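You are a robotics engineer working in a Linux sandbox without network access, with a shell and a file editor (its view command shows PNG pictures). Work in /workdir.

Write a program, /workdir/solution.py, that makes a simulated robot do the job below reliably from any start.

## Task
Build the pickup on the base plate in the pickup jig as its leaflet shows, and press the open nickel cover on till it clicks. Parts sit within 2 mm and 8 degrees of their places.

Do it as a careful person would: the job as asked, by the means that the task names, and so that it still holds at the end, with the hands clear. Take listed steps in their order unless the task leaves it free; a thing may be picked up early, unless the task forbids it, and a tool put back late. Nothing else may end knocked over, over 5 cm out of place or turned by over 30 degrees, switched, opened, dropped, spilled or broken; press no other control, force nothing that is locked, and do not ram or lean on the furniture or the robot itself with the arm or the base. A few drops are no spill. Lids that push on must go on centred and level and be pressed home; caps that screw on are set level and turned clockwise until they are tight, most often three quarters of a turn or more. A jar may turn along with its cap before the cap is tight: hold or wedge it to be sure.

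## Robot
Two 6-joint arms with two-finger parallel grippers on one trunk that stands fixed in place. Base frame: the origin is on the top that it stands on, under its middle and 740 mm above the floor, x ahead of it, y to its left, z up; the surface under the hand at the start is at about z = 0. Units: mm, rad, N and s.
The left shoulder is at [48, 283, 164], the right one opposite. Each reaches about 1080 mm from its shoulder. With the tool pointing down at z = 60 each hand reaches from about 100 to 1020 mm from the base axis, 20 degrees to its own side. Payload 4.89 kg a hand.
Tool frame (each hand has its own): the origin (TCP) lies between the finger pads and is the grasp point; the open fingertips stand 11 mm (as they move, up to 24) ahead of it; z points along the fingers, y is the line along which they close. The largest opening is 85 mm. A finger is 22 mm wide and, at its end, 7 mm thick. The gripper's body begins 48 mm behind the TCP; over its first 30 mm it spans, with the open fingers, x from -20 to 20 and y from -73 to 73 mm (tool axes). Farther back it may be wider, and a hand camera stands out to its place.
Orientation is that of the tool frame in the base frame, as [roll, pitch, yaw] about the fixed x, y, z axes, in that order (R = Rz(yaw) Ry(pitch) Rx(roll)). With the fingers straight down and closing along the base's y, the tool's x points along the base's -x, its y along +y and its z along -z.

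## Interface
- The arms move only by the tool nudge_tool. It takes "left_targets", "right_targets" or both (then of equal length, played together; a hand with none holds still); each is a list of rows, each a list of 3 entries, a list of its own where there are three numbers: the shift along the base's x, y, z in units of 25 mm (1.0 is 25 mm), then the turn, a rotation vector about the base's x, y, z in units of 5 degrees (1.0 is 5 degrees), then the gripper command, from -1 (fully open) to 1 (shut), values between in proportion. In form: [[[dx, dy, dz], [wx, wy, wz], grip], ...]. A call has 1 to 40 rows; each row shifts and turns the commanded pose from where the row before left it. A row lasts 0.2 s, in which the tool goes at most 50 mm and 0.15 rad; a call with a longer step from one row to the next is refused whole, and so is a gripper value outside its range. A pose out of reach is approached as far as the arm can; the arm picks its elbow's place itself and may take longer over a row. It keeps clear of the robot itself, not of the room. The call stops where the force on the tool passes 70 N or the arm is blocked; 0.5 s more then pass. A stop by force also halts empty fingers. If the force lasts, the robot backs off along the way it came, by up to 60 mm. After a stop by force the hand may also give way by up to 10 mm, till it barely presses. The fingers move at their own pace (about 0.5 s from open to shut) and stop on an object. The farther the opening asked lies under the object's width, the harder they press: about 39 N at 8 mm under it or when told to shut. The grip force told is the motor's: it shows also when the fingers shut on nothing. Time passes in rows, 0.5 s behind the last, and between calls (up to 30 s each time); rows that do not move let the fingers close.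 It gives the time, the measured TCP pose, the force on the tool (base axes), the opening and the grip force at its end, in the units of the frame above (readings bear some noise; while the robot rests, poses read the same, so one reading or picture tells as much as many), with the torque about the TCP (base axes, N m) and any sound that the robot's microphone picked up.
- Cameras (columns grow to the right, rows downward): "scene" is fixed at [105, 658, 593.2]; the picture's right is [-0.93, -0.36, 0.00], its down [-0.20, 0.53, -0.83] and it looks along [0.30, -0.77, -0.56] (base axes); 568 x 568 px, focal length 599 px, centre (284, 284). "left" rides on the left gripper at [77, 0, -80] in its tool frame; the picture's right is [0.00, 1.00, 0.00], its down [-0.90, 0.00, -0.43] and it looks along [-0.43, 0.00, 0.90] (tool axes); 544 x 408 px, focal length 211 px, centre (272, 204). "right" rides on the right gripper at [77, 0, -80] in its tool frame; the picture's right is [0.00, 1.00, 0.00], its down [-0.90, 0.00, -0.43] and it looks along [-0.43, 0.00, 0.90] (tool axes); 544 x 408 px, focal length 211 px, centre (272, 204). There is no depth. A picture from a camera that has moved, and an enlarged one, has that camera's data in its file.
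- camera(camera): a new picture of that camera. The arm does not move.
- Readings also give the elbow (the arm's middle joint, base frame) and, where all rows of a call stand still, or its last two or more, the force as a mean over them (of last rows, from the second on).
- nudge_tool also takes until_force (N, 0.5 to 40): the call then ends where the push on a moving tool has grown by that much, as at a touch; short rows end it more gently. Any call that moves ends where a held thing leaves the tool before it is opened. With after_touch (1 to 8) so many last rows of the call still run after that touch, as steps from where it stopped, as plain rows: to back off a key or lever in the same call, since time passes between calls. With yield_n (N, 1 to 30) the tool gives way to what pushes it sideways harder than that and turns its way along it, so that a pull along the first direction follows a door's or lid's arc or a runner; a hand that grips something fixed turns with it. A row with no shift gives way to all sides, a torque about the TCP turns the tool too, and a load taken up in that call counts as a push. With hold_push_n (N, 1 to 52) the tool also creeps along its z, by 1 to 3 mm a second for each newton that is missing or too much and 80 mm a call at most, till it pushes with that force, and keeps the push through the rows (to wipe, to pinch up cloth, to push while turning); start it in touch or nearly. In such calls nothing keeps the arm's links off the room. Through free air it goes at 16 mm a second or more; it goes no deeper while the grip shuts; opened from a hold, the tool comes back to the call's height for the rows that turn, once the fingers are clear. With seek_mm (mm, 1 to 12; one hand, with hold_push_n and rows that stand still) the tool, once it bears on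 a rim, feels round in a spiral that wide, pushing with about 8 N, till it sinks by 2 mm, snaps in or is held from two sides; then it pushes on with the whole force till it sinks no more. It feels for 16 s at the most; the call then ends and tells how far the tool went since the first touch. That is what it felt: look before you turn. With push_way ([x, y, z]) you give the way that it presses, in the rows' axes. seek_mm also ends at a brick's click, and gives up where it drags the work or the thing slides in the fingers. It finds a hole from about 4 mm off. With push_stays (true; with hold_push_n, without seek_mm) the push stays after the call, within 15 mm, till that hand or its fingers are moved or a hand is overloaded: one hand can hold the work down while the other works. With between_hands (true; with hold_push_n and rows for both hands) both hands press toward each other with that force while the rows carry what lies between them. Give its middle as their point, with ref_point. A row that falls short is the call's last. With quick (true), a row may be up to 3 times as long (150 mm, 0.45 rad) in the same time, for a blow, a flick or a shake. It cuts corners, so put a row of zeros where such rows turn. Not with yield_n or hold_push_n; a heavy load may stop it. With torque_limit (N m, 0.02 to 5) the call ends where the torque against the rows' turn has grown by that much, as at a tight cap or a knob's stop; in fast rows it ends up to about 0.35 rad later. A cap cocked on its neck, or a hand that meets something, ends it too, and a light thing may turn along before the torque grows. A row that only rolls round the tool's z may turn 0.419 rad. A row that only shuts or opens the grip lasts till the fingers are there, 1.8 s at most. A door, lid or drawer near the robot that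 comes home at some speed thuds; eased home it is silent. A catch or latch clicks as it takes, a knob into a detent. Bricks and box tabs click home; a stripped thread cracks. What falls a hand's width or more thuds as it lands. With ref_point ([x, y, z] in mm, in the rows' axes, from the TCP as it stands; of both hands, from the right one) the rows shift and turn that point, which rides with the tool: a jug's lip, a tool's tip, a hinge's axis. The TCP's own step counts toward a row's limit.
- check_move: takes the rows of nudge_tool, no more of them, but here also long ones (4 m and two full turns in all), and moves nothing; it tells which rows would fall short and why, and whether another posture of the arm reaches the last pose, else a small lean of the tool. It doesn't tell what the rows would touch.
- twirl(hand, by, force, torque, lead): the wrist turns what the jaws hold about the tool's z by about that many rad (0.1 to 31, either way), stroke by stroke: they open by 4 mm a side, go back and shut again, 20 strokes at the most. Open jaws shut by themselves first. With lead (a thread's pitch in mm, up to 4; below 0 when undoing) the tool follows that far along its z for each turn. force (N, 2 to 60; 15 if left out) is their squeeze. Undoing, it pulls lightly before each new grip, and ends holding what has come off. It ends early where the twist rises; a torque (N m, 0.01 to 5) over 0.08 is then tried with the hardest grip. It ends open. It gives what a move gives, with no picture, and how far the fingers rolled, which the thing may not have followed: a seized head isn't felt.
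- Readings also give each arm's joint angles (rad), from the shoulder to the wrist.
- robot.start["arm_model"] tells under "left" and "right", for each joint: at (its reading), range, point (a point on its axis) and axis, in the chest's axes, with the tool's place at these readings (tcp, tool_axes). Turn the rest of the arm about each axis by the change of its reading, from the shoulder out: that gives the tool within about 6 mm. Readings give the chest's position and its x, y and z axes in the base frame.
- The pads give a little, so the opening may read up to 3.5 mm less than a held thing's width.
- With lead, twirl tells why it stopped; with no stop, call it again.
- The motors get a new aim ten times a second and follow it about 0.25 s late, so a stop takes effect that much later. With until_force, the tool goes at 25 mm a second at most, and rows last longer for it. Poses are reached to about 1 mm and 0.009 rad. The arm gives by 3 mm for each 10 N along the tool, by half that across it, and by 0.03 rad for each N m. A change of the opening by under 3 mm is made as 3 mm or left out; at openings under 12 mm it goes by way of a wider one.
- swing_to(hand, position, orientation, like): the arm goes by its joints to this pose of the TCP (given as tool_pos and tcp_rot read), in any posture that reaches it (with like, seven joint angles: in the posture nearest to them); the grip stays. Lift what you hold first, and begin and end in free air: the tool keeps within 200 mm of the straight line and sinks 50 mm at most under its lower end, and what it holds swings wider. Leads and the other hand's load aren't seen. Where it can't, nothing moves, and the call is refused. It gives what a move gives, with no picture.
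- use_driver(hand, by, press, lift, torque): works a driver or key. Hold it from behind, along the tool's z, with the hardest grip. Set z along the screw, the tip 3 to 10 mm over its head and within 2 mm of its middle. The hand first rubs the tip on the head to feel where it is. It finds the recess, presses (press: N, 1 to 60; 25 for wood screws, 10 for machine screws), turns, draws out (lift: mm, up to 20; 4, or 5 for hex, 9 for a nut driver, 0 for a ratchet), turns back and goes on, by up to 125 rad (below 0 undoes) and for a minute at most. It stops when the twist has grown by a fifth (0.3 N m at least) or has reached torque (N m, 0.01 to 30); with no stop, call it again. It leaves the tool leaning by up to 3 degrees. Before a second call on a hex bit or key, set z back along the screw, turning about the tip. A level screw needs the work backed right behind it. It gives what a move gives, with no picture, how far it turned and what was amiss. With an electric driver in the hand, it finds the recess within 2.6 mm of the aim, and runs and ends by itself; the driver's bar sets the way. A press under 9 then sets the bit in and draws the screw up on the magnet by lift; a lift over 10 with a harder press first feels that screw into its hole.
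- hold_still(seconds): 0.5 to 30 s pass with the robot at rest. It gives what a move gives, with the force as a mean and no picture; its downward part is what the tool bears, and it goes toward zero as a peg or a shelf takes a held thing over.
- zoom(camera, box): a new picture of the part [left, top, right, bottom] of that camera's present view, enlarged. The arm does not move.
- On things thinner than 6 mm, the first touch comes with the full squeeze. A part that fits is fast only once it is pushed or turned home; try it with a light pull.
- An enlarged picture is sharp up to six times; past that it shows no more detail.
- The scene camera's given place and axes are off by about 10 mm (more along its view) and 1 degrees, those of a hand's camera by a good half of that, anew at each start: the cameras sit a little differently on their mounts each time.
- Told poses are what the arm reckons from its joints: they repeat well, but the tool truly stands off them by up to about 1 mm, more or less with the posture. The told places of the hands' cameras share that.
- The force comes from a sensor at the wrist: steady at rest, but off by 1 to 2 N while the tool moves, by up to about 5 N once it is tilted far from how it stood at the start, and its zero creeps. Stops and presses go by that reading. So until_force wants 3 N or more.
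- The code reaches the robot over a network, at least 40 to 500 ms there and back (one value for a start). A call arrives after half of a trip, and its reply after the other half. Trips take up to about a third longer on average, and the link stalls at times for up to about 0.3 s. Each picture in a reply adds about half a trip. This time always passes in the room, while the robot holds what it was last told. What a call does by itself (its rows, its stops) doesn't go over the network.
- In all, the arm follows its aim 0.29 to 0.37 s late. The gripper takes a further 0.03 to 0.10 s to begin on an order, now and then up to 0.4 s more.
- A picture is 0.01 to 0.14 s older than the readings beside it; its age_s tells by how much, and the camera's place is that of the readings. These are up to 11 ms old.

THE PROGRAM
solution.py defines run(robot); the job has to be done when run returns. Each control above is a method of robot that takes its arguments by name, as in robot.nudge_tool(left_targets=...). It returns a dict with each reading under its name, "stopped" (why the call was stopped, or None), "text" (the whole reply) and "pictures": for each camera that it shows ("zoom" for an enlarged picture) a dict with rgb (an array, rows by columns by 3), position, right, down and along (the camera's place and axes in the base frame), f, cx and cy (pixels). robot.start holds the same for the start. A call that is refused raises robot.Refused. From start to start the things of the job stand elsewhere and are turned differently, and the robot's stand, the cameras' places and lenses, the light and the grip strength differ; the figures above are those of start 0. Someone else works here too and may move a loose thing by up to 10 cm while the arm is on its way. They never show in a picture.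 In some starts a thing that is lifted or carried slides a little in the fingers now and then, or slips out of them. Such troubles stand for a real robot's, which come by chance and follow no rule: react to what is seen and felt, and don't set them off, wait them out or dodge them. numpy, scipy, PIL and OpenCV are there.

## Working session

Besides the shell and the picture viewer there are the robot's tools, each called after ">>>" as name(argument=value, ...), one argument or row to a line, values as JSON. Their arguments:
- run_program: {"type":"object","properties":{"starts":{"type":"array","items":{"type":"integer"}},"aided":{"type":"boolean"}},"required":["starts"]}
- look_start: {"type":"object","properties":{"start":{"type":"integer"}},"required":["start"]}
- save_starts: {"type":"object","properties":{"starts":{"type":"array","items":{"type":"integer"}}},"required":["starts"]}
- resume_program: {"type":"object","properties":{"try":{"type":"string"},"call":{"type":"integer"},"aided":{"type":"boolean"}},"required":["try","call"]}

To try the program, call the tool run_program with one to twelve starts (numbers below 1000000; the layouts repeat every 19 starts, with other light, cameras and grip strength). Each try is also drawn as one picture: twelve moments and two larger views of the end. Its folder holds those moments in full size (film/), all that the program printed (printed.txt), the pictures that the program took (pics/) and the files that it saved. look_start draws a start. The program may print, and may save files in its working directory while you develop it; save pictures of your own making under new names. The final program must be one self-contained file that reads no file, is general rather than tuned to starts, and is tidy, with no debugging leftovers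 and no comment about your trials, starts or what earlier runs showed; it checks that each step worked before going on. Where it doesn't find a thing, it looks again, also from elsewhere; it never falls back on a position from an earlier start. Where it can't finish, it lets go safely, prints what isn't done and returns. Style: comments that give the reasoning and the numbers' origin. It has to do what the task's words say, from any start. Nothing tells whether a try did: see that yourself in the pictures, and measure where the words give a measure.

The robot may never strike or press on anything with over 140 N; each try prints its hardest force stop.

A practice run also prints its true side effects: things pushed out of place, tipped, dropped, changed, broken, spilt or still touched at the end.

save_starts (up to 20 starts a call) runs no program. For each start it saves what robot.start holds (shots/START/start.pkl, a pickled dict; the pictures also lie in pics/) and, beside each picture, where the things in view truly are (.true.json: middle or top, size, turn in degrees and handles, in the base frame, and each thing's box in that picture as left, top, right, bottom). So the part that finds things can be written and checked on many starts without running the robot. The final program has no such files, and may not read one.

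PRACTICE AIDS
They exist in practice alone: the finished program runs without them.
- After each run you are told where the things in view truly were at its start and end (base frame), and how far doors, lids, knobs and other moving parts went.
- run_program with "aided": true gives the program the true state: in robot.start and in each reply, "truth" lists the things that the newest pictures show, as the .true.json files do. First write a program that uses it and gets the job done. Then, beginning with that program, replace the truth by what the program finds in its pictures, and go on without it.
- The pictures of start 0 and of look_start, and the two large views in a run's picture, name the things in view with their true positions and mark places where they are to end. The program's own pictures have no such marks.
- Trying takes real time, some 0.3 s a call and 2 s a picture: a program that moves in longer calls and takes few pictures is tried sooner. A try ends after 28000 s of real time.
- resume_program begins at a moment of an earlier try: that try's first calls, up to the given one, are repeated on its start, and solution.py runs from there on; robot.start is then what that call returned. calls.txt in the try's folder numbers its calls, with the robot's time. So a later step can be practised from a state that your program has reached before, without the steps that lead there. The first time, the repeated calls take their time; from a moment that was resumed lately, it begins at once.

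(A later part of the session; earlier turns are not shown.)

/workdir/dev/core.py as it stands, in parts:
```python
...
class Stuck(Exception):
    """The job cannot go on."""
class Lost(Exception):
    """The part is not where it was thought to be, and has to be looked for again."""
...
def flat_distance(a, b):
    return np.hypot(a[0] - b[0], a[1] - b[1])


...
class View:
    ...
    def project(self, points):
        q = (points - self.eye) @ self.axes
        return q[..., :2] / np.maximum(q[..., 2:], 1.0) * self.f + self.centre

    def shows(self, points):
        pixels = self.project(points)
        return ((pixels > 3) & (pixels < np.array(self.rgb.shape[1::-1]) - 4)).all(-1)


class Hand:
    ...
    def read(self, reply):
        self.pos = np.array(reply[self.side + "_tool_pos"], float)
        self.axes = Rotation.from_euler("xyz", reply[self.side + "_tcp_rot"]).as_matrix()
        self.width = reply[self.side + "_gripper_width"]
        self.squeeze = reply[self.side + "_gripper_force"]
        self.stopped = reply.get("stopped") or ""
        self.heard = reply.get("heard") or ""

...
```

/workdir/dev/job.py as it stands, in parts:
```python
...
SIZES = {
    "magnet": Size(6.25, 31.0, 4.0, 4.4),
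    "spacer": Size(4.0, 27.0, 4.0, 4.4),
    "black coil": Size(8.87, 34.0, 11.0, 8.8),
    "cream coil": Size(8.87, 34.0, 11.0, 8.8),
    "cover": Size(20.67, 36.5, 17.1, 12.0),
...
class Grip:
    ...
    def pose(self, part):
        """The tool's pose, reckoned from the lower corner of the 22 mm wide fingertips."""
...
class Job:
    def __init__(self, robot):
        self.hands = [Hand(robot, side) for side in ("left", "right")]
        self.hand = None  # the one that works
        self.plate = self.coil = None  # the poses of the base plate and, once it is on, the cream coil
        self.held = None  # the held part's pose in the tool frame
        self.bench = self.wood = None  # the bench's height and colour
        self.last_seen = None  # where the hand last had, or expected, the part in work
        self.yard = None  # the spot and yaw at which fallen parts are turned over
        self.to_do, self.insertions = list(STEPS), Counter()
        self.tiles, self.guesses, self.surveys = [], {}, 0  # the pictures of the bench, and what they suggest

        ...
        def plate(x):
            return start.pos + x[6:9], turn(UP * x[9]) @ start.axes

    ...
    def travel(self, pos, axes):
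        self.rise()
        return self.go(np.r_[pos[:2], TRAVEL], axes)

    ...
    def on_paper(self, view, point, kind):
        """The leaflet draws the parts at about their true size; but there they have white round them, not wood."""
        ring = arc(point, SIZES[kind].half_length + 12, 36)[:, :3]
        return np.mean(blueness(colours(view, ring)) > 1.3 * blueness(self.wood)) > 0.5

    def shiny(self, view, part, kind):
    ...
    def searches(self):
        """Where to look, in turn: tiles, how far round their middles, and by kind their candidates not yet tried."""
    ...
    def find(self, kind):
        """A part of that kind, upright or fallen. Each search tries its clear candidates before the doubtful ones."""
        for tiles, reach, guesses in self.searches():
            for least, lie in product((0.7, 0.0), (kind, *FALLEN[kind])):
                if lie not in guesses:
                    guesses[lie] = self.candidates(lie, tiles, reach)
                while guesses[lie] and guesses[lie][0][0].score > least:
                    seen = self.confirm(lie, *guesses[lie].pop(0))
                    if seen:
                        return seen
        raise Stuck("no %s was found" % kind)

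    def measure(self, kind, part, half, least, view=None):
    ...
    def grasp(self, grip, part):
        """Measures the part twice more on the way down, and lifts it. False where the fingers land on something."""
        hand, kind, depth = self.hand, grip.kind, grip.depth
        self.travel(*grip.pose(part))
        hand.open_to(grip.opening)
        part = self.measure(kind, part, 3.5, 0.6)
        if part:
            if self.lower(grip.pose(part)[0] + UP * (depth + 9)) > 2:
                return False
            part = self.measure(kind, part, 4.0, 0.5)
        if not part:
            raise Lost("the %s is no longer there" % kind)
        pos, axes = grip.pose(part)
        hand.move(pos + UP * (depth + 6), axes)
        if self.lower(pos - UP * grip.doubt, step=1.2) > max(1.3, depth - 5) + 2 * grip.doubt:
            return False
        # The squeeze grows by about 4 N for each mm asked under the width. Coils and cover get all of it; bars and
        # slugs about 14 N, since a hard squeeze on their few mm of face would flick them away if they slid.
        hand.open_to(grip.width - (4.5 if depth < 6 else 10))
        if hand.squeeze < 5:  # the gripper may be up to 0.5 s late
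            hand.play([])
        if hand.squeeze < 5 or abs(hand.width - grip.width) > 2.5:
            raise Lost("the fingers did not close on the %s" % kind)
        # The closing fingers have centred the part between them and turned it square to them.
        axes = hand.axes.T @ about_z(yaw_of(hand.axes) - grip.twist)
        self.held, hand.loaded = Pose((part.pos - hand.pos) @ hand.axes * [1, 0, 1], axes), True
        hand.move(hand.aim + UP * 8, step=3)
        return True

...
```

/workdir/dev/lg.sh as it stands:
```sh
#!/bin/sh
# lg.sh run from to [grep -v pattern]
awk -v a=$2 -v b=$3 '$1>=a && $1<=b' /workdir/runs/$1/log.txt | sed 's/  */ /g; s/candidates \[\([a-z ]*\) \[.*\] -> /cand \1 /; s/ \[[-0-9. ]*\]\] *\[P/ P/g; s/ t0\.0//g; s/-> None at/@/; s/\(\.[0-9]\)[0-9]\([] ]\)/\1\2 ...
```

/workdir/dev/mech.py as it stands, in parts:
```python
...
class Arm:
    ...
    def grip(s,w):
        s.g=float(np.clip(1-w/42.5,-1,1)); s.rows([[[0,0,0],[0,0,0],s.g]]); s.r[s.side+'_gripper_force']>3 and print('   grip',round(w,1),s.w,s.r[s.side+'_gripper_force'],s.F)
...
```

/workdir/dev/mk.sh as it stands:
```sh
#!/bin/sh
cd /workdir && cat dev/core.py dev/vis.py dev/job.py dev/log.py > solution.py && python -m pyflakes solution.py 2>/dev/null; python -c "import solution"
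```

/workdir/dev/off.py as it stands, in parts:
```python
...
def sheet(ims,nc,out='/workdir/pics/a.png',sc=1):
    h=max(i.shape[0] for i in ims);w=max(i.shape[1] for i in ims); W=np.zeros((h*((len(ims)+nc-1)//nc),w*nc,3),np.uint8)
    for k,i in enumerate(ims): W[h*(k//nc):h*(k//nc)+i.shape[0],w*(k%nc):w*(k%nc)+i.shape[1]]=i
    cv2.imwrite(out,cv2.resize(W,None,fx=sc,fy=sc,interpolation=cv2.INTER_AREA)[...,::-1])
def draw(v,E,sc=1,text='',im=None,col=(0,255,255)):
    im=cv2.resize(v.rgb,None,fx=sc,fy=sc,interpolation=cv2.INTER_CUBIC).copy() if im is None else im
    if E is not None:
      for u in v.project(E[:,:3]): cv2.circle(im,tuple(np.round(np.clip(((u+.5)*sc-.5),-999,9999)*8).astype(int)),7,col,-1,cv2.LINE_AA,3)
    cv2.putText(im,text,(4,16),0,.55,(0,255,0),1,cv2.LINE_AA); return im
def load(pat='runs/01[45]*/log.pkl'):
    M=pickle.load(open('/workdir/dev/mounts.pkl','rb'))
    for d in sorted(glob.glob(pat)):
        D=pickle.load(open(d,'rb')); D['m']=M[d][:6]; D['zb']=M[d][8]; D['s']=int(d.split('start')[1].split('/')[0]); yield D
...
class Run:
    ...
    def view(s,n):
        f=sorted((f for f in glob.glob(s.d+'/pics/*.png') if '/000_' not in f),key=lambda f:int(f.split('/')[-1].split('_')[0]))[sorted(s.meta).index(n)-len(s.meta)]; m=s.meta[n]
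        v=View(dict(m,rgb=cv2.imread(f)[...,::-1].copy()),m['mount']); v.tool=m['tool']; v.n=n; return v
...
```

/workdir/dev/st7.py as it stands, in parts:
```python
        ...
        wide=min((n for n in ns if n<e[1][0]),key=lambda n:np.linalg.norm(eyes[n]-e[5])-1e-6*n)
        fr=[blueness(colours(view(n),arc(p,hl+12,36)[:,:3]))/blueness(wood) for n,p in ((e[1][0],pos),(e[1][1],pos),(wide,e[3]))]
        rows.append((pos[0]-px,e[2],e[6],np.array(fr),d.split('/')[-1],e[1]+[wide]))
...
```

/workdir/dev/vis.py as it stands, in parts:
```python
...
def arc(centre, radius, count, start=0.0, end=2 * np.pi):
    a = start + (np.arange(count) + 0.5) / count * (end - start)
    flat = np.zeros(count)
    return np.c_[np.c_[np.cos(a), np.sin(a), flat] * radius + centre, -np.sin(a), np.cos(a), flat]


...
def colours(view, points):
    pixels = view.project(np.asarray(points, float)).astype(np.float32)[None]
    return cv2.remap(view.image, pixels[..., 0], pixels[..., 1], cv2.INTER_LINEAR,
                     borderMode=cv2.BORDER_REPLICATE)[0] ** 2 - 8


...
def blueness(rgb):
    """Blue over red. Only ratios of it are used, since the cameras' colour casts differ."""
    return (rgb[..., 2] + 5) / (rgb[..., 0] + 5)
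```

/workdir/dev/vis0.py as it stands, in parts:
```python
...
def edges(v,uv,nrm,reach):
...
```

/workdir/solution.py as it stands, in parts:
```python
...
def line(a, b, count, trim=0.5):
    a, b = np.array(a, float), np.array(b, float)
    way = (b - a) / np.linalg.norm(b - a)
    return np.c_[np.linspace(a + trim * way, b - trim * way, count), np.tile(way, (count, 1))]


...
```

View /workdir/pics/a.png

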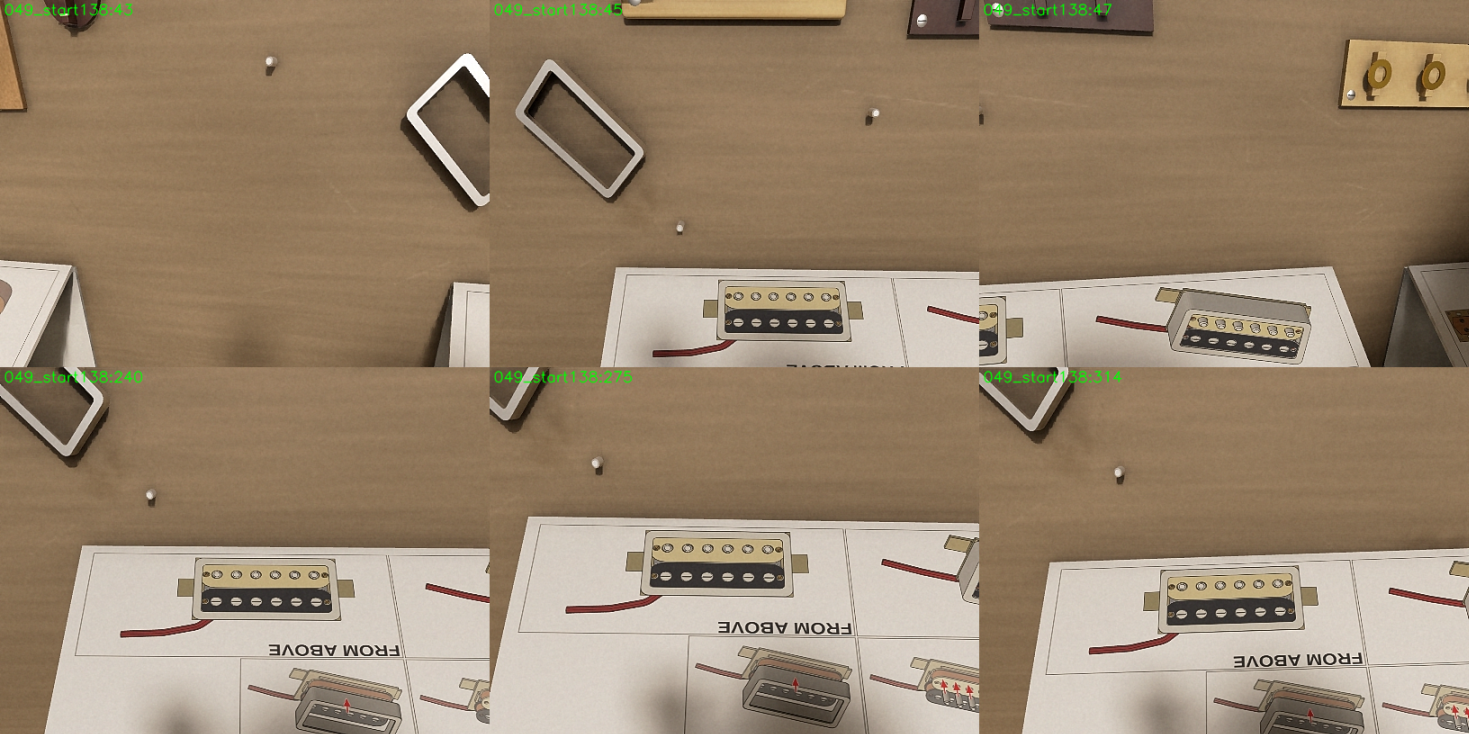

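```bash
cd /workdir && sed -i 's|fr=\[blueness(colours(view(n),arc(p,hl+12,36)\[:,:3\]))/blueness(wood) for|fr=[(blueness(colours(view(n),[p+[-x,y,0] for x in range(0,61,3) for y in range(-80,81,5)]))/blueness(wood)).reshape(21,33) for|' dev/st7.py && (timeout 550 python dev/st7.py 0 & timeout 550 python dev/st7.py 1; wait); cat > /tmp/q.py <<'E'
import pickle,numpy as np
rows=pickle.load(open('/tmp/rows0.pkl','rb'))+pickle.load(open('/tmp/rows1.pkl','rb')); print(len(rows))
for th in (1.2,1.25,1.3):
  for depth in (11,15,21):
    for w in (0,4):
        st=lambda p:p[:,:depth,w:33-w].mean(2).max(1)
        T=np.array([st(r[3]>th) for r in rows if r[0]<185]); P=np.array([st(r[3]>th) for r in rows if r[0]>=185])
        print(th,depth*3-3,80-5*w,'true top3',[np.round(np.sort(T[:,k])[-3:],2).tolist() for k in (0,2)],'paper low4',[np.round(np.sort(P[:,k])[:4],2).tolist() for k in (0,2)])
E
python /tmp/q.py
```

```text
1137
1.2 30 80 true top3 [[0.48, 0.48, 0.52], [0.52, 0.52, 0.52]] paper low4 [[0.27, 0.27, 0.3, 0.3], [0.52, 0.52, 0.61, 0.7]]
1.2 30 60 true top3 [[0.64, 0.64, 0.64], [0.68, 0.68, 0.68]] paper low4 [[0.2, 0.2, 0.24, 0.24], [0.52, 0.52, 0.64, 0.76]]
1.2 42 80 true top3 [[0.55, 0.55, 0.55], [0.55, 0.55, 0.55]] paper low4 [[0.27, 0.27, 0.3, 0.3], [0.52, 0.61, 0.7, 0.76]]
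1.2 42 60 true top3 [[0.68, 0.68, 0.68], [0.68, 0.72, 0.72]] paper low4 [[0.2, 0.2, 0.24, 0.24], [0.52, 0.64, 0.76, 0.84]]
1.2 60 80 true top3 [[0.55, 0.55, 0.58], [0.55, 0.55, 0.55]] paper low4 [[0.27, 0.27, 0.3, 0.3], [0.52, 0.61, 0.7, 0.76]]
1.2 60 60 true top3 [[0.68, 0.68, 0.68], [0.68, 0.72, 0.72]] paper low4 [[0.2, 0.2, 0.24, 0.24], [0.52, 0.64, 0.76, 0.84]]
1.25 30 80 true top3 [[0.45, 0.45, 0.48], [0.45, 0.48, 0.48]] paper low4 [[0.21, 0.24, 0.24, 0.27], [0.48, 0.52, 0.55, 0.64]]
1.25 30 60 true top3 [[0.6, 0.6, 0.6], [0.6, 0.6, 0.64]] paper low4 [[0.12, 0.16, 0.16, 0.2], [0.48, 0.52, 0.56, 0.68]]
1.25 42 80 true top3 [[0.45, 0.45, 0.48], [0.45, 0.48, 0.48]] paper low4 [[0.21, 0.24, 0.24, 0.27], [0.52, 0.55, 0.64, 0.7]]
1.25 42 60 true top3 [[0.6, 0.6, 0.6], [0.6, 0.6, 0.64]] paper low4 [[0.12, 0.16, 0.16, 0.2], [0.52, 0.56, 0.68, 0.76]]
1.25 60 80 true top3 [[0.45, 0.45, 0.48], [0.48, 0.52, 0.52]] paper low4 [[0.21, 0.24, 0.24, 0.27], [0.52, 0.55, 0.64, 0.7]]
1.25 60 60 true top3 [[0.6, 0.6, 0.6], [0.6, 0.6, 0.64]] paper low4 [[0.12, 0.16, 0.16, 0.2], [0.52, 0.56, 0.68, 0.76]]
1.3 30 80 true top3 [[0.45, 0.45, 0.45], [0.45, 0.45, 0.45]] paper low4 [[0.0, 0.0, 0.18, 0.18], [0.45, 0.48, 0.52, 0.52]]
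1.3 30 60 true top3 [[0.6, 0.6, 0.6], [0.6, 0.6, 0.6]] paper low4 [[0.0, 0.0, 0.08, 0.08], [0.44, 0.48, 0.52, 0.52]]
1.3 42 80 true top3 [[0.45, 0.45, 0.45], [0.45, 0.45, 0.45]] paper low4 [[0.0, 0.0, 0.18, 0.18], [0.48, 0.52, 0.55, 0.64]]
1.3 42 60 true top3 [[0.6, 0.6, 0.6], [0.6, 0.6, 0.6]] paper low4 [[0.0, 0.0, 0.08, 0.08], [0.48, 0.52, 0.56, 0.68]]
1.3 60 80 true top3 [[0.45, 0.45, 0.45], [0.48, 0.48, 0.52]] paper low4 [[0.0, 0.0, 0.18, 0.18], [0.48, 0.52, 0.55, 0.64]]
1.3 60 60 true top3 [[0.6, 0.6, 0.6], [0.6, 0.6, 0.6]] paper low4 [[0.0, 0.0, 0.08, 0.08], [0.48, 0.52, 0.56, 0.68]]
```

```bash
cd /workdir && python - <<'E'
import pickle,numpy as np
rows=pickle.load(open('/tmp/rows0.pkl','rb'))+pickle.load(open('/tmp/rows1.pkl','rb'))
for r in sorted(rows,key=lambda r:r[0]):
    m=(r[3]>1.2)[:,:15].mean(2).max(1)
    if 140<r[0]<185 and m[2]>0.3 or r[0]>=185 and m[2]<0.85: print(round(r[0]),r[1],r[2],m.round(2),r[4],r[5])
E
for r in runs/0{38,39,40,49}_*; do grep -B1 "insert \[cover" $r/log.txt | grep lower | sed 's/.*-> \([-0-9.]*\) at.*/\1/' | tr '\n' ','; echo -n " "; done; echo; W=170 sh dev/lg.sh 049_start136 540 575;  W=170 sh dev/lg.sh 049_start144 540 560
```

```text
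168 cream coil True [0.39 0.3  0.36] 031_start49 [212, 214, 45]
195 slug False [0.27 1.   0.76] 039_start115 [569, 571, 275]
196 slug False [0.3  1.   0.82] 039_start115 [577, 579, 275]
205 tumbled slug False [0.27 1.   0.61] 039_start115 [637, 639, 275]
207 tumbled slug False [0.33 1.   0.79] 039_start115 [633, 635, 275]
207 tumbled slug False [0.3 1.  0.7] 039_start115 [617, 619, 275]
212 spacer False [0.48 0.52 0.52] 036_start62 [283, 285, 281]
228 slug False [0.67 0.85 0.85] 049_start141 [908, 910, 707]
228 slug False [0.85 0.52 0.79] 049_start141 [936, 938, 707]
235 slug False [0.45 0.97 0.85] 049_start139 [539, 541, 316]
235 slug False [0.45 0.97 0.82] 049_start139 [555, 557, 316]
277 tipped cover False [0.48 0.52 0.79] 031_start51 [601, 603, 599]
289 tipped cover False [0.48 0.55 0.76] 031_start51 [605, 607, 599]
3.05, 2.39, 2.71, 2.65, 2.75, 3.03, 2.80, 2.71, 2.76, 16.32,16.29,16.16,16.22,3.40, 2.87, 2.72, 2.62, 2.83, 2.47, 2.55, 2.66, 2.87, 2.30, 2.76, 15.59,16.37,3.46, 2.61, 2.58, 3.05, 3.11, 2.60, 2.09, 3.29, 2.64, 16.37,3.40, 2.64, 2.58, 2.79, 2.34, 2.84, 6.41, 15.76,2.34, 2.64,  2.40, 2.79, 2.87, 2.91, 1.85, 16.03,2.48, 3.12, 2.90, 14.40,2.73, 
 541 match cover d[0.0 0.3 0.0] s0.9 fit P(314.8 50.8 92.1 y-0.0 t0.3 s0.81)
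 542 match cream coil d[-0.3 0.3 0.0] s0.7 fit P(274.2 50.3 40.0 y0.2 s0.64)
 542 match black coil d[0.0 0.3 0.0] s0.9 fit P(293.1 51.2 40.0 y-0.3 s0.97)
 542 match slug top d[-0.1 -0.7 0.0] s0.7 fit P(274.1 24.5 43.0 y0.2 s0.78)
 542 seated [slug(0, -25.0) V542 0.3] -> True
 542 match slug top d[0.1 -0.1 0.0] s0.7 fit P(274.4 35.1 43.0 y0.2 s0.73)
 542 seated [slug(0, -15.0) V542 0.3] -> True
 542 match slug top d[-0.1 -0.1 0.0] s0.7 fit P(274.0 45.2 43.0 y0.2 s0.84)
 542 seated [slug(0, -5.0) V542 0.3] -> True
 542 match slug top d[0.4 0.1 0.0] s0.9 fit P(274.7 55.5 43.0 y0.2 s0.96)
 542 seated [slug(0, 5.0) V542 0.3] -> True
 542 match slug top d[-0.1 -0.4 0.0] s0.8 fit P(274.0 65.0 43.0 y0.2 s0.91)
 542 seated [slug(0, 15.0) V542 0.3] -> True
 542 match slug top d[0.6 -0.1 0.0] s0.9 fit P(274.8 75.2 43.0 y0.2 s0.90)
 542 seated [slug(0, 25.0) V542 0.3] -> True
 544 match cover d[0.3 0.0 0.0] s0.9 fit P(313.8 51.1 76.7 y-0.3 t0.5 s0.85)
 545 match cream coil d[0.0 0.0 0.0] s0.7 fit P(274.3 50.2 40.0 y0.1 s0.56)
 545 match black coil d[0.6 0.3 0.0] s0.9 fit P(293.3 51.1 40.0 y-0.3 s0.99)
 550 line_up [cover(0, 0)] @ [283.3 50.9 66.2] F [0.1 0.0 -0.3] w 72.8 q 33.6 
 551 lower [[283.1 50.8 44.7] 6 0.7] -> 15.7 at [283.8 51.4 60.5] F [-0.6 -0.3 2.4] w 72.8 q 34.1 STOP
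 551 insert [cover 47.2] -> False
 554 match cover d[0.3 0.0 0.0] s0.9 fit P(313.5 50.5 76.2 y0.0 t0.4 s0.82)
 555 match cream coil d[0.6 0.6 0.0] s0.7 fit P(274.9 50.6 40.0 y0.4 s0.57)
 555 match black coil d[0.9 0.0 0.0] s0.9 fit P(293.7 50.7 40.0 y-0.2 s0.99)
 557 line_up [cover(0, 0)] @ [283.5 50.5 66.0] F [-0.5 -0.2 0.1] w 72.8 q 33.8 
 558 lower [[283.4 50.5 44.6] 6 0.7] -> 2.3 at [283.0 50.9 47.0] F [0.2 -0.3 1.0] w 72.8 q 33.6 STOP
 558 insert [cover 47.1] -> True
 559 open_to [80.8] @ [283.0 50.9 46.9] F [-0.1 -0.2 -0.1] w 81.6 q 0.0 
 564 match cover d[-1.2 0.3 0.0] s0.9 fit P(283.3 51.0 43.5 y0.0 s0.95)
 564 seated [cover(0, 0) V564] -> True
 567 match cover d[-1.2 0.6 0.0] s0.9 fit P(283.2 51.0 43.5 y0.1 s0.91)
 567 > press [P(283.2 51.0 43.5 y0.1 s0.91) 32] t=808
 568 open_to [42] @ [314.2 51.5 95.4] F [-1.0 0.5 0.1] w 41.6 q 0.1 
 570 !! snap stopped in row 34 (right hand): the force on the tool changed by as much as was asked; the commanded pose now lies on the row's line, as far along as the too
 570 lower [[283.2 51.0 46.4] 32 0.7] -> 17.9 at [283.8 51.6 64.4] F [-0.9 -0.9 4.6] w 41.6 q 1.8 STOP
 572 press -> True
 573 END t=826 mount [ 3.5 2.3 1.2 1.0 -8.8 5.4] P(284.3 50.6 25.0 y0.1 s0.00)
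 541 match cover d[0.3 0.0 0.0] s0.9 fit P(364.8 -0.4 78.4 y0.5 t0.3 s0.84)
 542 match cream coil d[0.3 0.0 0.0] s0.7 fit P(326.0 -0.7 41.6 y0.3 s0.54)
 542 match black coil d[0.6 0.3 0.0] s0.9 fit P(344.8 0.1 41.6 y0.4 s0.97)
 547 line_up [cover(0, 0)] @ [336.6 -0.2 67.4] F [-0.4 -0.5 0.0] w 72.8 q 28.8 
 548 lower [[336.1 -0.2 46.1] 6 0.7] -> 16.0 at [336.4 -0.4 62.2] F [-0.2 -0.2 1.4] w 72.8 q 28.6 STOP
 548 insert [cover 48.6] -> False
 551 match cover d[0.3 0.0 0.0] s0.8 fit P(365.1 -0.0 78.9 y0.5 t0.2 s0.83)
 552 match cream coil d[-0.3 0.0 0.0] s0.7 fit P(325.8 -0.7 41.6 y0.1 s0.56)
 552 match black coil d[0.3 0.3 0.0] s0.9 fit P(344.9 0.1 41.6 y0.5 s0.98)
 554 line_up [cover(0, 0)] @ [335.9 -0.2 67.9] F [-0.5 -0.2 0.3] w 72.8 q 28.6 
 555 lower [[335.8 -0.2 46.2] 6 0.7] -> 2.4 at [335.7 -0.1 48.7] F [-0.8 -0.1 1.4] w 72.8 q 28.7 STOP
 555 insert [cover 48.7] -> True
 556 open_to [80.8] @ [335.7 -0.1 48.6] F [-0.6 0.2 0.1] w 80.7 q 0.0 
```

```bash
cd /workdir && python dev/sm.py 049_start141 2500 | cut -c690-; for r in runs/049_*; do grep -A2 "> press" $r/log.txt | grep lower | sed 's/.*-> //' ; done
```

```text
 seatedF; || slug(25): 1002 turn tumbled slug P(298.1 -115.5 11.7 y31.2 t1.2; 1057 seatedF; 1063 turn tumbled slug P(177.4 19.2 2.6 y4.5 t0.0; 1084 seatedF; || : 1161 END t=1528  ;
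```

```bash
cd /workdir && cat > /tmp/p.py <<'E'
exec(open('/workdir/dev/off.py').read())
ims=[]; tot=[]
def ring(v,p,wood,hl): return np.mean(blueness(colours(v,arc(p,hl+12,36)[:,:3]))>1.3*blueness(wood))>0.5
B=np.array([[-x,y,0] for x in range(0,43,3) for y in range(-80,81,5)])
def band(v,p,wood): return (blueness(colours(v,p+B))>1.2*blueness(wood)).reshape(15,-1).mean(1).max()
for d in sorted(glob.glob('runs/049_*')+glob.glob('runs/040_*')):
    R=Run(d[5:]); st=[e for e in R.ev if e[0]=='state'][0][2]; wood=np.array(st['wood']); J=np.array(st['plate'][0])
    ns=[n for n in sorted(R.meta) if n>41][:9]; worst=0
    for k,n in enumerate(ns):
        v=R.view(n); im=draw(v,None,1,'%s %d'%(d[5:],n))
        for x in range(-280,260,12):
            for y in range(-420,420,15):
                p=np.array([J[0]+x,J[1]+y,11.])
                if not v.shows(p[None])[0]: continue
                b=band(v,p,wood)
                if x<160: worst=max(worst,b)
                if k==1:
                    u=tuple(int(a) for a in v.project(p[None])[0])
                    if b>0.6: cv2.circle(im,u,4,(255,0,0),-1)
                    if ring(v,p,wood,34): cv2.circle(im,u,2,(0,0,255),-1)
        if k==1 and len(ims)<9: ims.append(im)
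    tot.append(round(worst,2))
print(tot); sheet(ims,3,sc=.8)
E
python /tmp/p.py
```

```text
[np.float64(1.0), np.float64(0.97), np.float64(1.0), np.float64(0.85), np.float64(0.97), np.float64(0.97), np.float64(0.97), np.float64(0.97), np.float64(0.79), np.float64(1.0), np.float64(0.82), np.float64(0.97), np.float64(0.76), np.float64(0.91), np.float64(0.82), np.float64(1.0), np.float64(0.97), np.float64(0.82), np.float64(0.79), np.float64(0.97), np.float64(0.97), np.float64(0.97), np.float64(0.85), np.float64(0.97)]
```

View /workdir/pics/a.png

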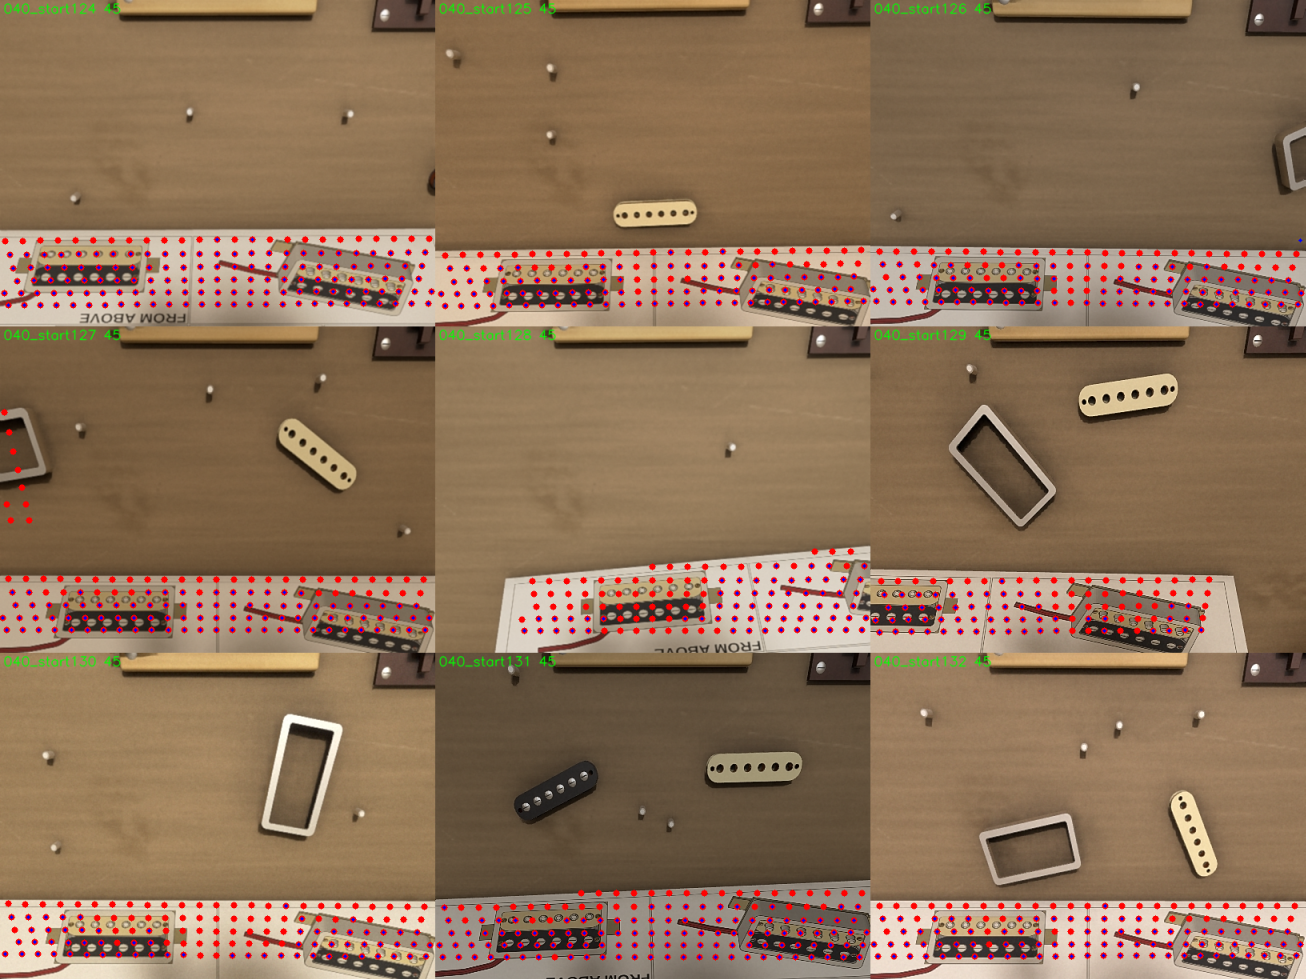

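```bash
cd /workdir && python - <<'E'
p='dev/job.py'; s=open(p).read()
def rep(a,b):
    global s
    assert s.count(a)==1,a
    s=s.replace(a,b)
rep('''        ring = arc(point, SIZES[kind].half_length + 12, 36)[:, :3]
        return np.mean(blueness(colours(view, ring)) > 1.3 * blueness(self.wood)) > 0.5
''','''        def white(edges, least):
            return np.mean(blueness(colours(view, edges[:, :3])) > least * blueness(self.wood))

        if white(arc(point, SIZES[kind].half_length + 12, 36), 1.3) > 0.5:
            return True
        # Near the leaflet's foot half of that ring is wood. There the margin tells: a band on the jig's side of the
        # drawing, longer than any part, and less blue where the hand shades it.
        bands = (line(point - [x, 80, 0], point - [x, -80, 0], 33) for x in range(0, 43, 3))
        return point[0] > self.plate.pos[0] + 150 and any(white(band, 1.2) > 0.6 for band in bands)
''')
rep('''        """A part of that kind, upright or fallen. Each search tries its clear candidates before the doubtful ones."""
        for tiles, reach, guesses in self.searches():
''','''        """A part of that kind, upright or fallen. Each search tries its clear candidates before the doubtful ones.

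        A thing that twice was not there when the hand came is passed over until a new survey has shown nothing else.
        """
        surveys = self.surveys
        for tiles, reach, guesses in self.searches():
''')
rep('''                    if seen:
                        return seen
        raise Stuck("no %s was found" % kind)
''','''                    if seen and (self.times_missed(seen) < 2 or self.surveys > surveys + 1):
                        return seen
        raise Stuck("no %s was found" % kind)

    def times_missed(self, seen):
        reach = SIZES[seen.kind].half_length + 5
        return sum(kind == seen.kind and flat_distance(pos, seen.pose.pos) < reach for kind, pos in self.missed)
''')
rep('''        self.yard = None  # the spot''','''        self.missed = []  # the kinds and places of things that did not show when the hand came to take them
        self.yard = None  # the spot''')
rep('''        hand, kind, depth = self.hand, grip.kind, grip.depth
        self.travel(*grip.pose(part))''','''        hand, kind, depth, spot = self.hand, grip.kind, grip.depth, part.pos
        self.travel(*grip.pose(part))''')
rep('''        if not part:
            raise Lost("the %s is no longer there" % kind)''','''        if not part:
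            self.missed.append((kind, spot))
            raise Lost("the %s is no longer there" % kind)''')
open(p,'w').write(s)
E
sh dev/mk.sh; python -c "import ast;ast.parse(open('solution.py').read())"; awk 'length>120' dev/job.py; cat dev/core.py
```

```text
"""Builds the pickup on the base plate in the pickup jig and clicks its cover on.

The leaflet's order is: bar magnet, a maple spacer on either side of it, black screw coil on the lead's side, cream
slug coil, six pole slugs, open nickel cover.

Pins, holes and cover leave less than 1 mm of play, while the cameras' given places are off by several millimetres.
So one arm does all the work, and first calibrates its hand camera on the base plate. Each part is then found by its
outline, measured again from close by, taken, measured in the fingers, lowered until it touches and checked in its
seat. A part that slips, slides or was moved is looked for anew, and set upright if it fell over.

Units are mm, N and degrees (rad in rotation vectors), in the robot's base frame. A part's frame lies in the middle of
its top face, with x across it, y along it and z up. The sizes of the parts were measured in close-up pictures.
"""
from collections import Counter, namedtuple
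from itertools import product

import cv2
import numpy as np
from scipy import ndimage
from scipy.optimize import least_squares
from scipy.spatial.transform import Rotation

UP = np.array([0.0, 0.0, 1.0])
# From the robot's description: the tool's axes with the fingers down, and the hand camera's place and axes (right,
# down, along, as columns) in the tool frame.
DOWN = np.diag([-1.0, 1.0, -1.0])
CAMERA_AT = np.array([77.0, 0.0, -80.0])
CAMERA_AXES = np.array([[0, -0.9023, -0.431], [1, 0, 0], [0, -0.431, 0.9023]])


class Stuck(Exception):
    """The job cannot go on."""


class Lost(Exception):
    """The part is not where it was thought to be, and has to be looked for again."""


# ---------------------------------------------------------------------------------------------------------------------
# Geometry

class Pose:
    """A place and axes (as columns), with the score of the picture match that gave them."""

    def __init__(self, pos, axes, score=0.0):
        self.pos, self.axes, self.score = np.array(pos, float), axes, float(score)

    def at(self, *offset):
        return self.pos + self.axes @ offset


def best(poses):
    return max(poses, key=lambda pose: pose.score)


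def turn(vector):
    return Rotation.from_rotvec(vector).as_matrix()


def turn_vector(matrix):
    return Rotation.from_matrix(matrix).as_rotvec()


def about_z(degrees):
    return turn(UP * np.radians(degrees))


def tool_axes(yaw, pitch=0.0, roll=0.0):
    """Fingers down, then leaned: a negative pitch turns about the closing line and lifts the camera's side."""
    return about_z(yaw) @ DOWN @ turn(np.radians([roll, -pitch, 0]))


def yaw_of(axes):
    """The turn about the vertical, read from the y axis, which a pitch leaves level."""
    return np.degrees(np.arctan2(-axes[0, 1], axes[1, 1]))


def wrap(degrees, period=360.0):
    return (degrees + period / 2) % period - period / 2


def flat_distance(a, b):
    return np.hypot(a[0] - b[0], a[1] - b[1])


def fingertip(opening):
    """How far the fingertips stand ahead of the TCP: on their 57 mm links they swing from 24 mm (shut) to 11 mm."""
    return 24.0 - 57 + np.sqrt(57 ** 2 - (opening / 2 - 5.5) ** 2)


# ---------------------------------------------------------------------------------------------------------------------
# Camera and arm

class View:
    """A picture with its camera. mount corrects the told camera pose: a shift and a turn, both in its own axes."""

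    def __init__(self, picture, mount=np.zeros(6)):
        self.rgb = np.asarray(picture["rgb"])
        self.f = picture["f"]
        self.centre = np.array([picture["cx"], picture["cy"]]) - 0.5  # array indices are the pixels' middles
        u, _, vt = np.linalg.svd(np.array([picture[k] for k in ("right", "down", "along")], float).T)
        self.told = np.array(picture["position"], float), u @ vt  # the nearest true rotation to the rounded axes
        # The root makes an edge in the shade count about as much as one in the light; the blur takes out the grain.
        self.image = cv2.GaussianBlur(np.sqrt(self.rgb.astype(np.float32) + 8), (0, 0), 0.7)
        self.set_mount(mount)

    def set_mount(self, mount):
        eye, axes = self.told
        self.eye, self.axes = eye + axes @ mount[:3], axes @ turn(mount[3:6])

    def project(self, points):
        q = (points - self.eye) @ self.axes
        return q[..., :2] / np.maximum(q[..., 2:], 1.0) * self.f + self.centre

    def shows(self, points):
        pixels = self.project(points)
        return ((pixels > 3) & (pixels < np.array(self.rgb.shape[1::-1]) - 4)).all(-1)


class Hand:
    """One arm with its gripper and camera, moved by absolute poses."""

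    def __init__(self, robot, side):
        self.robot, self.side = robot, side
        self.base = np.array(robot.start["arm_model"][side]["point"][0][:2], float)  # the first joint's upright axis
        self.lens = robot.start["pictures"][side]
        self.mount = np.zeros(6)
        self.grip, self.loaded = -1.0, False
        self.read(robot.start)
        self.aim, self.aim_axes = self.pos, self.axes  # the commanded pose, from which the rows count

    def read(self, reply):
        self.pos = np.array(reply[self.side + "_tool_pos"], float)
        self.axes = Rotation.from_euler("xyz", reply[self.side + "_tcp_rot"]).as_matrix()
        self.width = reply[self.side + "_gripper_width"]
        self.squeeze = reply[self.side + "_gripper_force"]
        self.stopped = reply.get("stopped") or ""
        self.heard = reply.get("heard") or ""

    def heading(self, pos):
        """The yaw at which the last joint is in the middle of its range. The wrist is offset by 133 mm (arm model)."""
        d = pos[:2] - self.base
        offset = np.arcsin(min(1.0, 133 / np.linalg.norm(d)))
        return np.degrees(np.arctan2(d[1], d[0]) + (offset if self.side == "left" else -offset))

    def keep_off(self, pos, distance):
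        """pos, pushed out to that distance from the arm's base: nearer than 270 mm the elbow is at its stop."""
        d = pos[:2] - self.base
        return np.r_[self.base + d * max(1.0, distance / np.linalg.norm(d)), pos[2]]

    def rows_to(self, start, start_axes, end, end_axes, step):
        """Rows of at most step mm, bent round the arm's base and turning the way that the last joint allows."""
        def unwound(pos, axes):
            return self.heading(pos) + wrap(yaw_of(axes) - self.heading(pos))

        spin = unwound(end, end_axes) - unwound(start, start_axes)
        lean = turn_vector(end_axes @ (about_z(spin) @ start_axes).T)
        radius = min(320.0, *(np.linalg.norm(p[:2] - self.base) for p in (start, end)))
        way = np.array([self.keep_off(p, radius) for p in np.linspace(start, end, 50)])
        along = np.r_[0, np.cumsum(np.linalg.norm(np.diff(way, axis=0), axis=1) + 1e-9)]
        angle = np.hypot(np.radians(spin), np.linalg.norm(lean))
        most = 0.135 * max(1.0, step / 35)  # a played row may turn 0.15 rad; those for check_move may be longer
        shares = np.linspace(0, 1, 1 + int(np.ceil(max(along[-1] / step, angle / most))))
        shifts = np.diff([np.interp(shares * along[-1], along, c) for c in way.T]).T
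        turns = [turn(lean * s) @ about_z(spin * s) for s in shares]
        return [[(shift / 25).tolist(), (np.degrees(turn_vector(b @ a.T)) / 5).tolist(), self.grip]
                for shift, a, b in zip(shifts, turns, turns[1:])]

    def play(self, rows, **options):
        """Plays the rows, 40 to a call, and one at rest behind them in which the arm or the fingers catch up."""
        rows = rows + [[[0, 0, 0], [0, 0, 0], self.grip]]
        for k in range(0, len(rows), 40):
            self.read(self.robot.nudge_tool(**{self.side + "_targets": rows[k:k + 40]}, **options))
            if self.stopped:
                break

    def move(self, pos, axes=None, step=35.0, **options):
        """Goes to the pose, and tells whether it got there."""
        pos = np.array(pos, float)
        axes = self.aim_axes if axes is None else axes
        self.play(self.rows_to(self.aim, self.aim_axes, pos, axes, step), **options)
        # The commanded pose is not told, and a stop resets it. The arm follows it in steps of about 1 mm and 0.009 rad,
        # so it lies within half a step of the measured pose; taking 0.8 of the gap keeps errors from adding up.
        self.aim = self.pos + 0.8 * np.clip(pos - self.pos, -0.55, 0.55)
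        self.aim_axes = turn(0.8 * np.clip(turn_vector(axes @ self.axes.T), -0.005, 0.005)) @ self.axes
        # Emptied fingers stop squeezing, or meet each other: the thinnest part is 4 mm wide.
        if self.loaded and (self.squeeze < 3 or self.width < 2 or "left the tool" in self.stopped):
            raise Lost("the part slipped out of the fingers")
        return not self.stopped and np.linalg.norm(pos - self.pos) < 3

    def reaches(self, *poses):
        starts = ((self.aim, self.aim_axes),) + poses
        rows = [row for a, b in zip(starts, poses) for row in self.rows_to(*a, *b, 80.0)]
        return "fall short" not in self.robot.check_move(**{self.side + "_targets": rows})["text"]

    def open_to(self, width):
        self.grip = float(np.clip(1 - width / 42.5, -1, 1))  # -1 is 85 mm, 1 is shut
        self.play([])

    def overlook(self, point, eye):
        """Brings the camera to eye with the fingers pointing at point, which then shows clear of them."""
        point = np.asarray(point, float)
        eye = self.keep_off(np.asarray(eye, float), 280.0)
        axes = turn(np.cross(-UP, (point - eye) / np.linalg.norm(point - eye))) @ DOWN
        self.move(eye - axes @ CAMERA_AT, axes)

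    def picture(self):
        return View(self.robot.camera(camera=self.side)["pictures"][self.side], self.mount)

    def look(self, point, span):
        """An enlarged picture, span mm wide, round the point. More than six times would show no more."""
        axes = self.axes @ CAMERA_AXES
        eye = self.pos + self.axes @ CAMERA_AT + axes @ self.mount[:3]
        q = (axes @ turn(self.mount[3:])).T @ (np.asarray(point) - eye)
        size = np.array(self.lens["rgb"].shape[1::-1], float)
        half = size * np.clip(span * self.lens["f"] / q[2] / size[0], 1 / 6, 1) / 2
        middle = np.clip(q[:2] / q[2] * self.lens["f"] + size / 2, half, size - half)
        reply = self.robot.zoom(camera=self.side, box=[*(middle - half), *(middle + half)])
        return View(reply["pictures"]["zoom"], self.mount)
```

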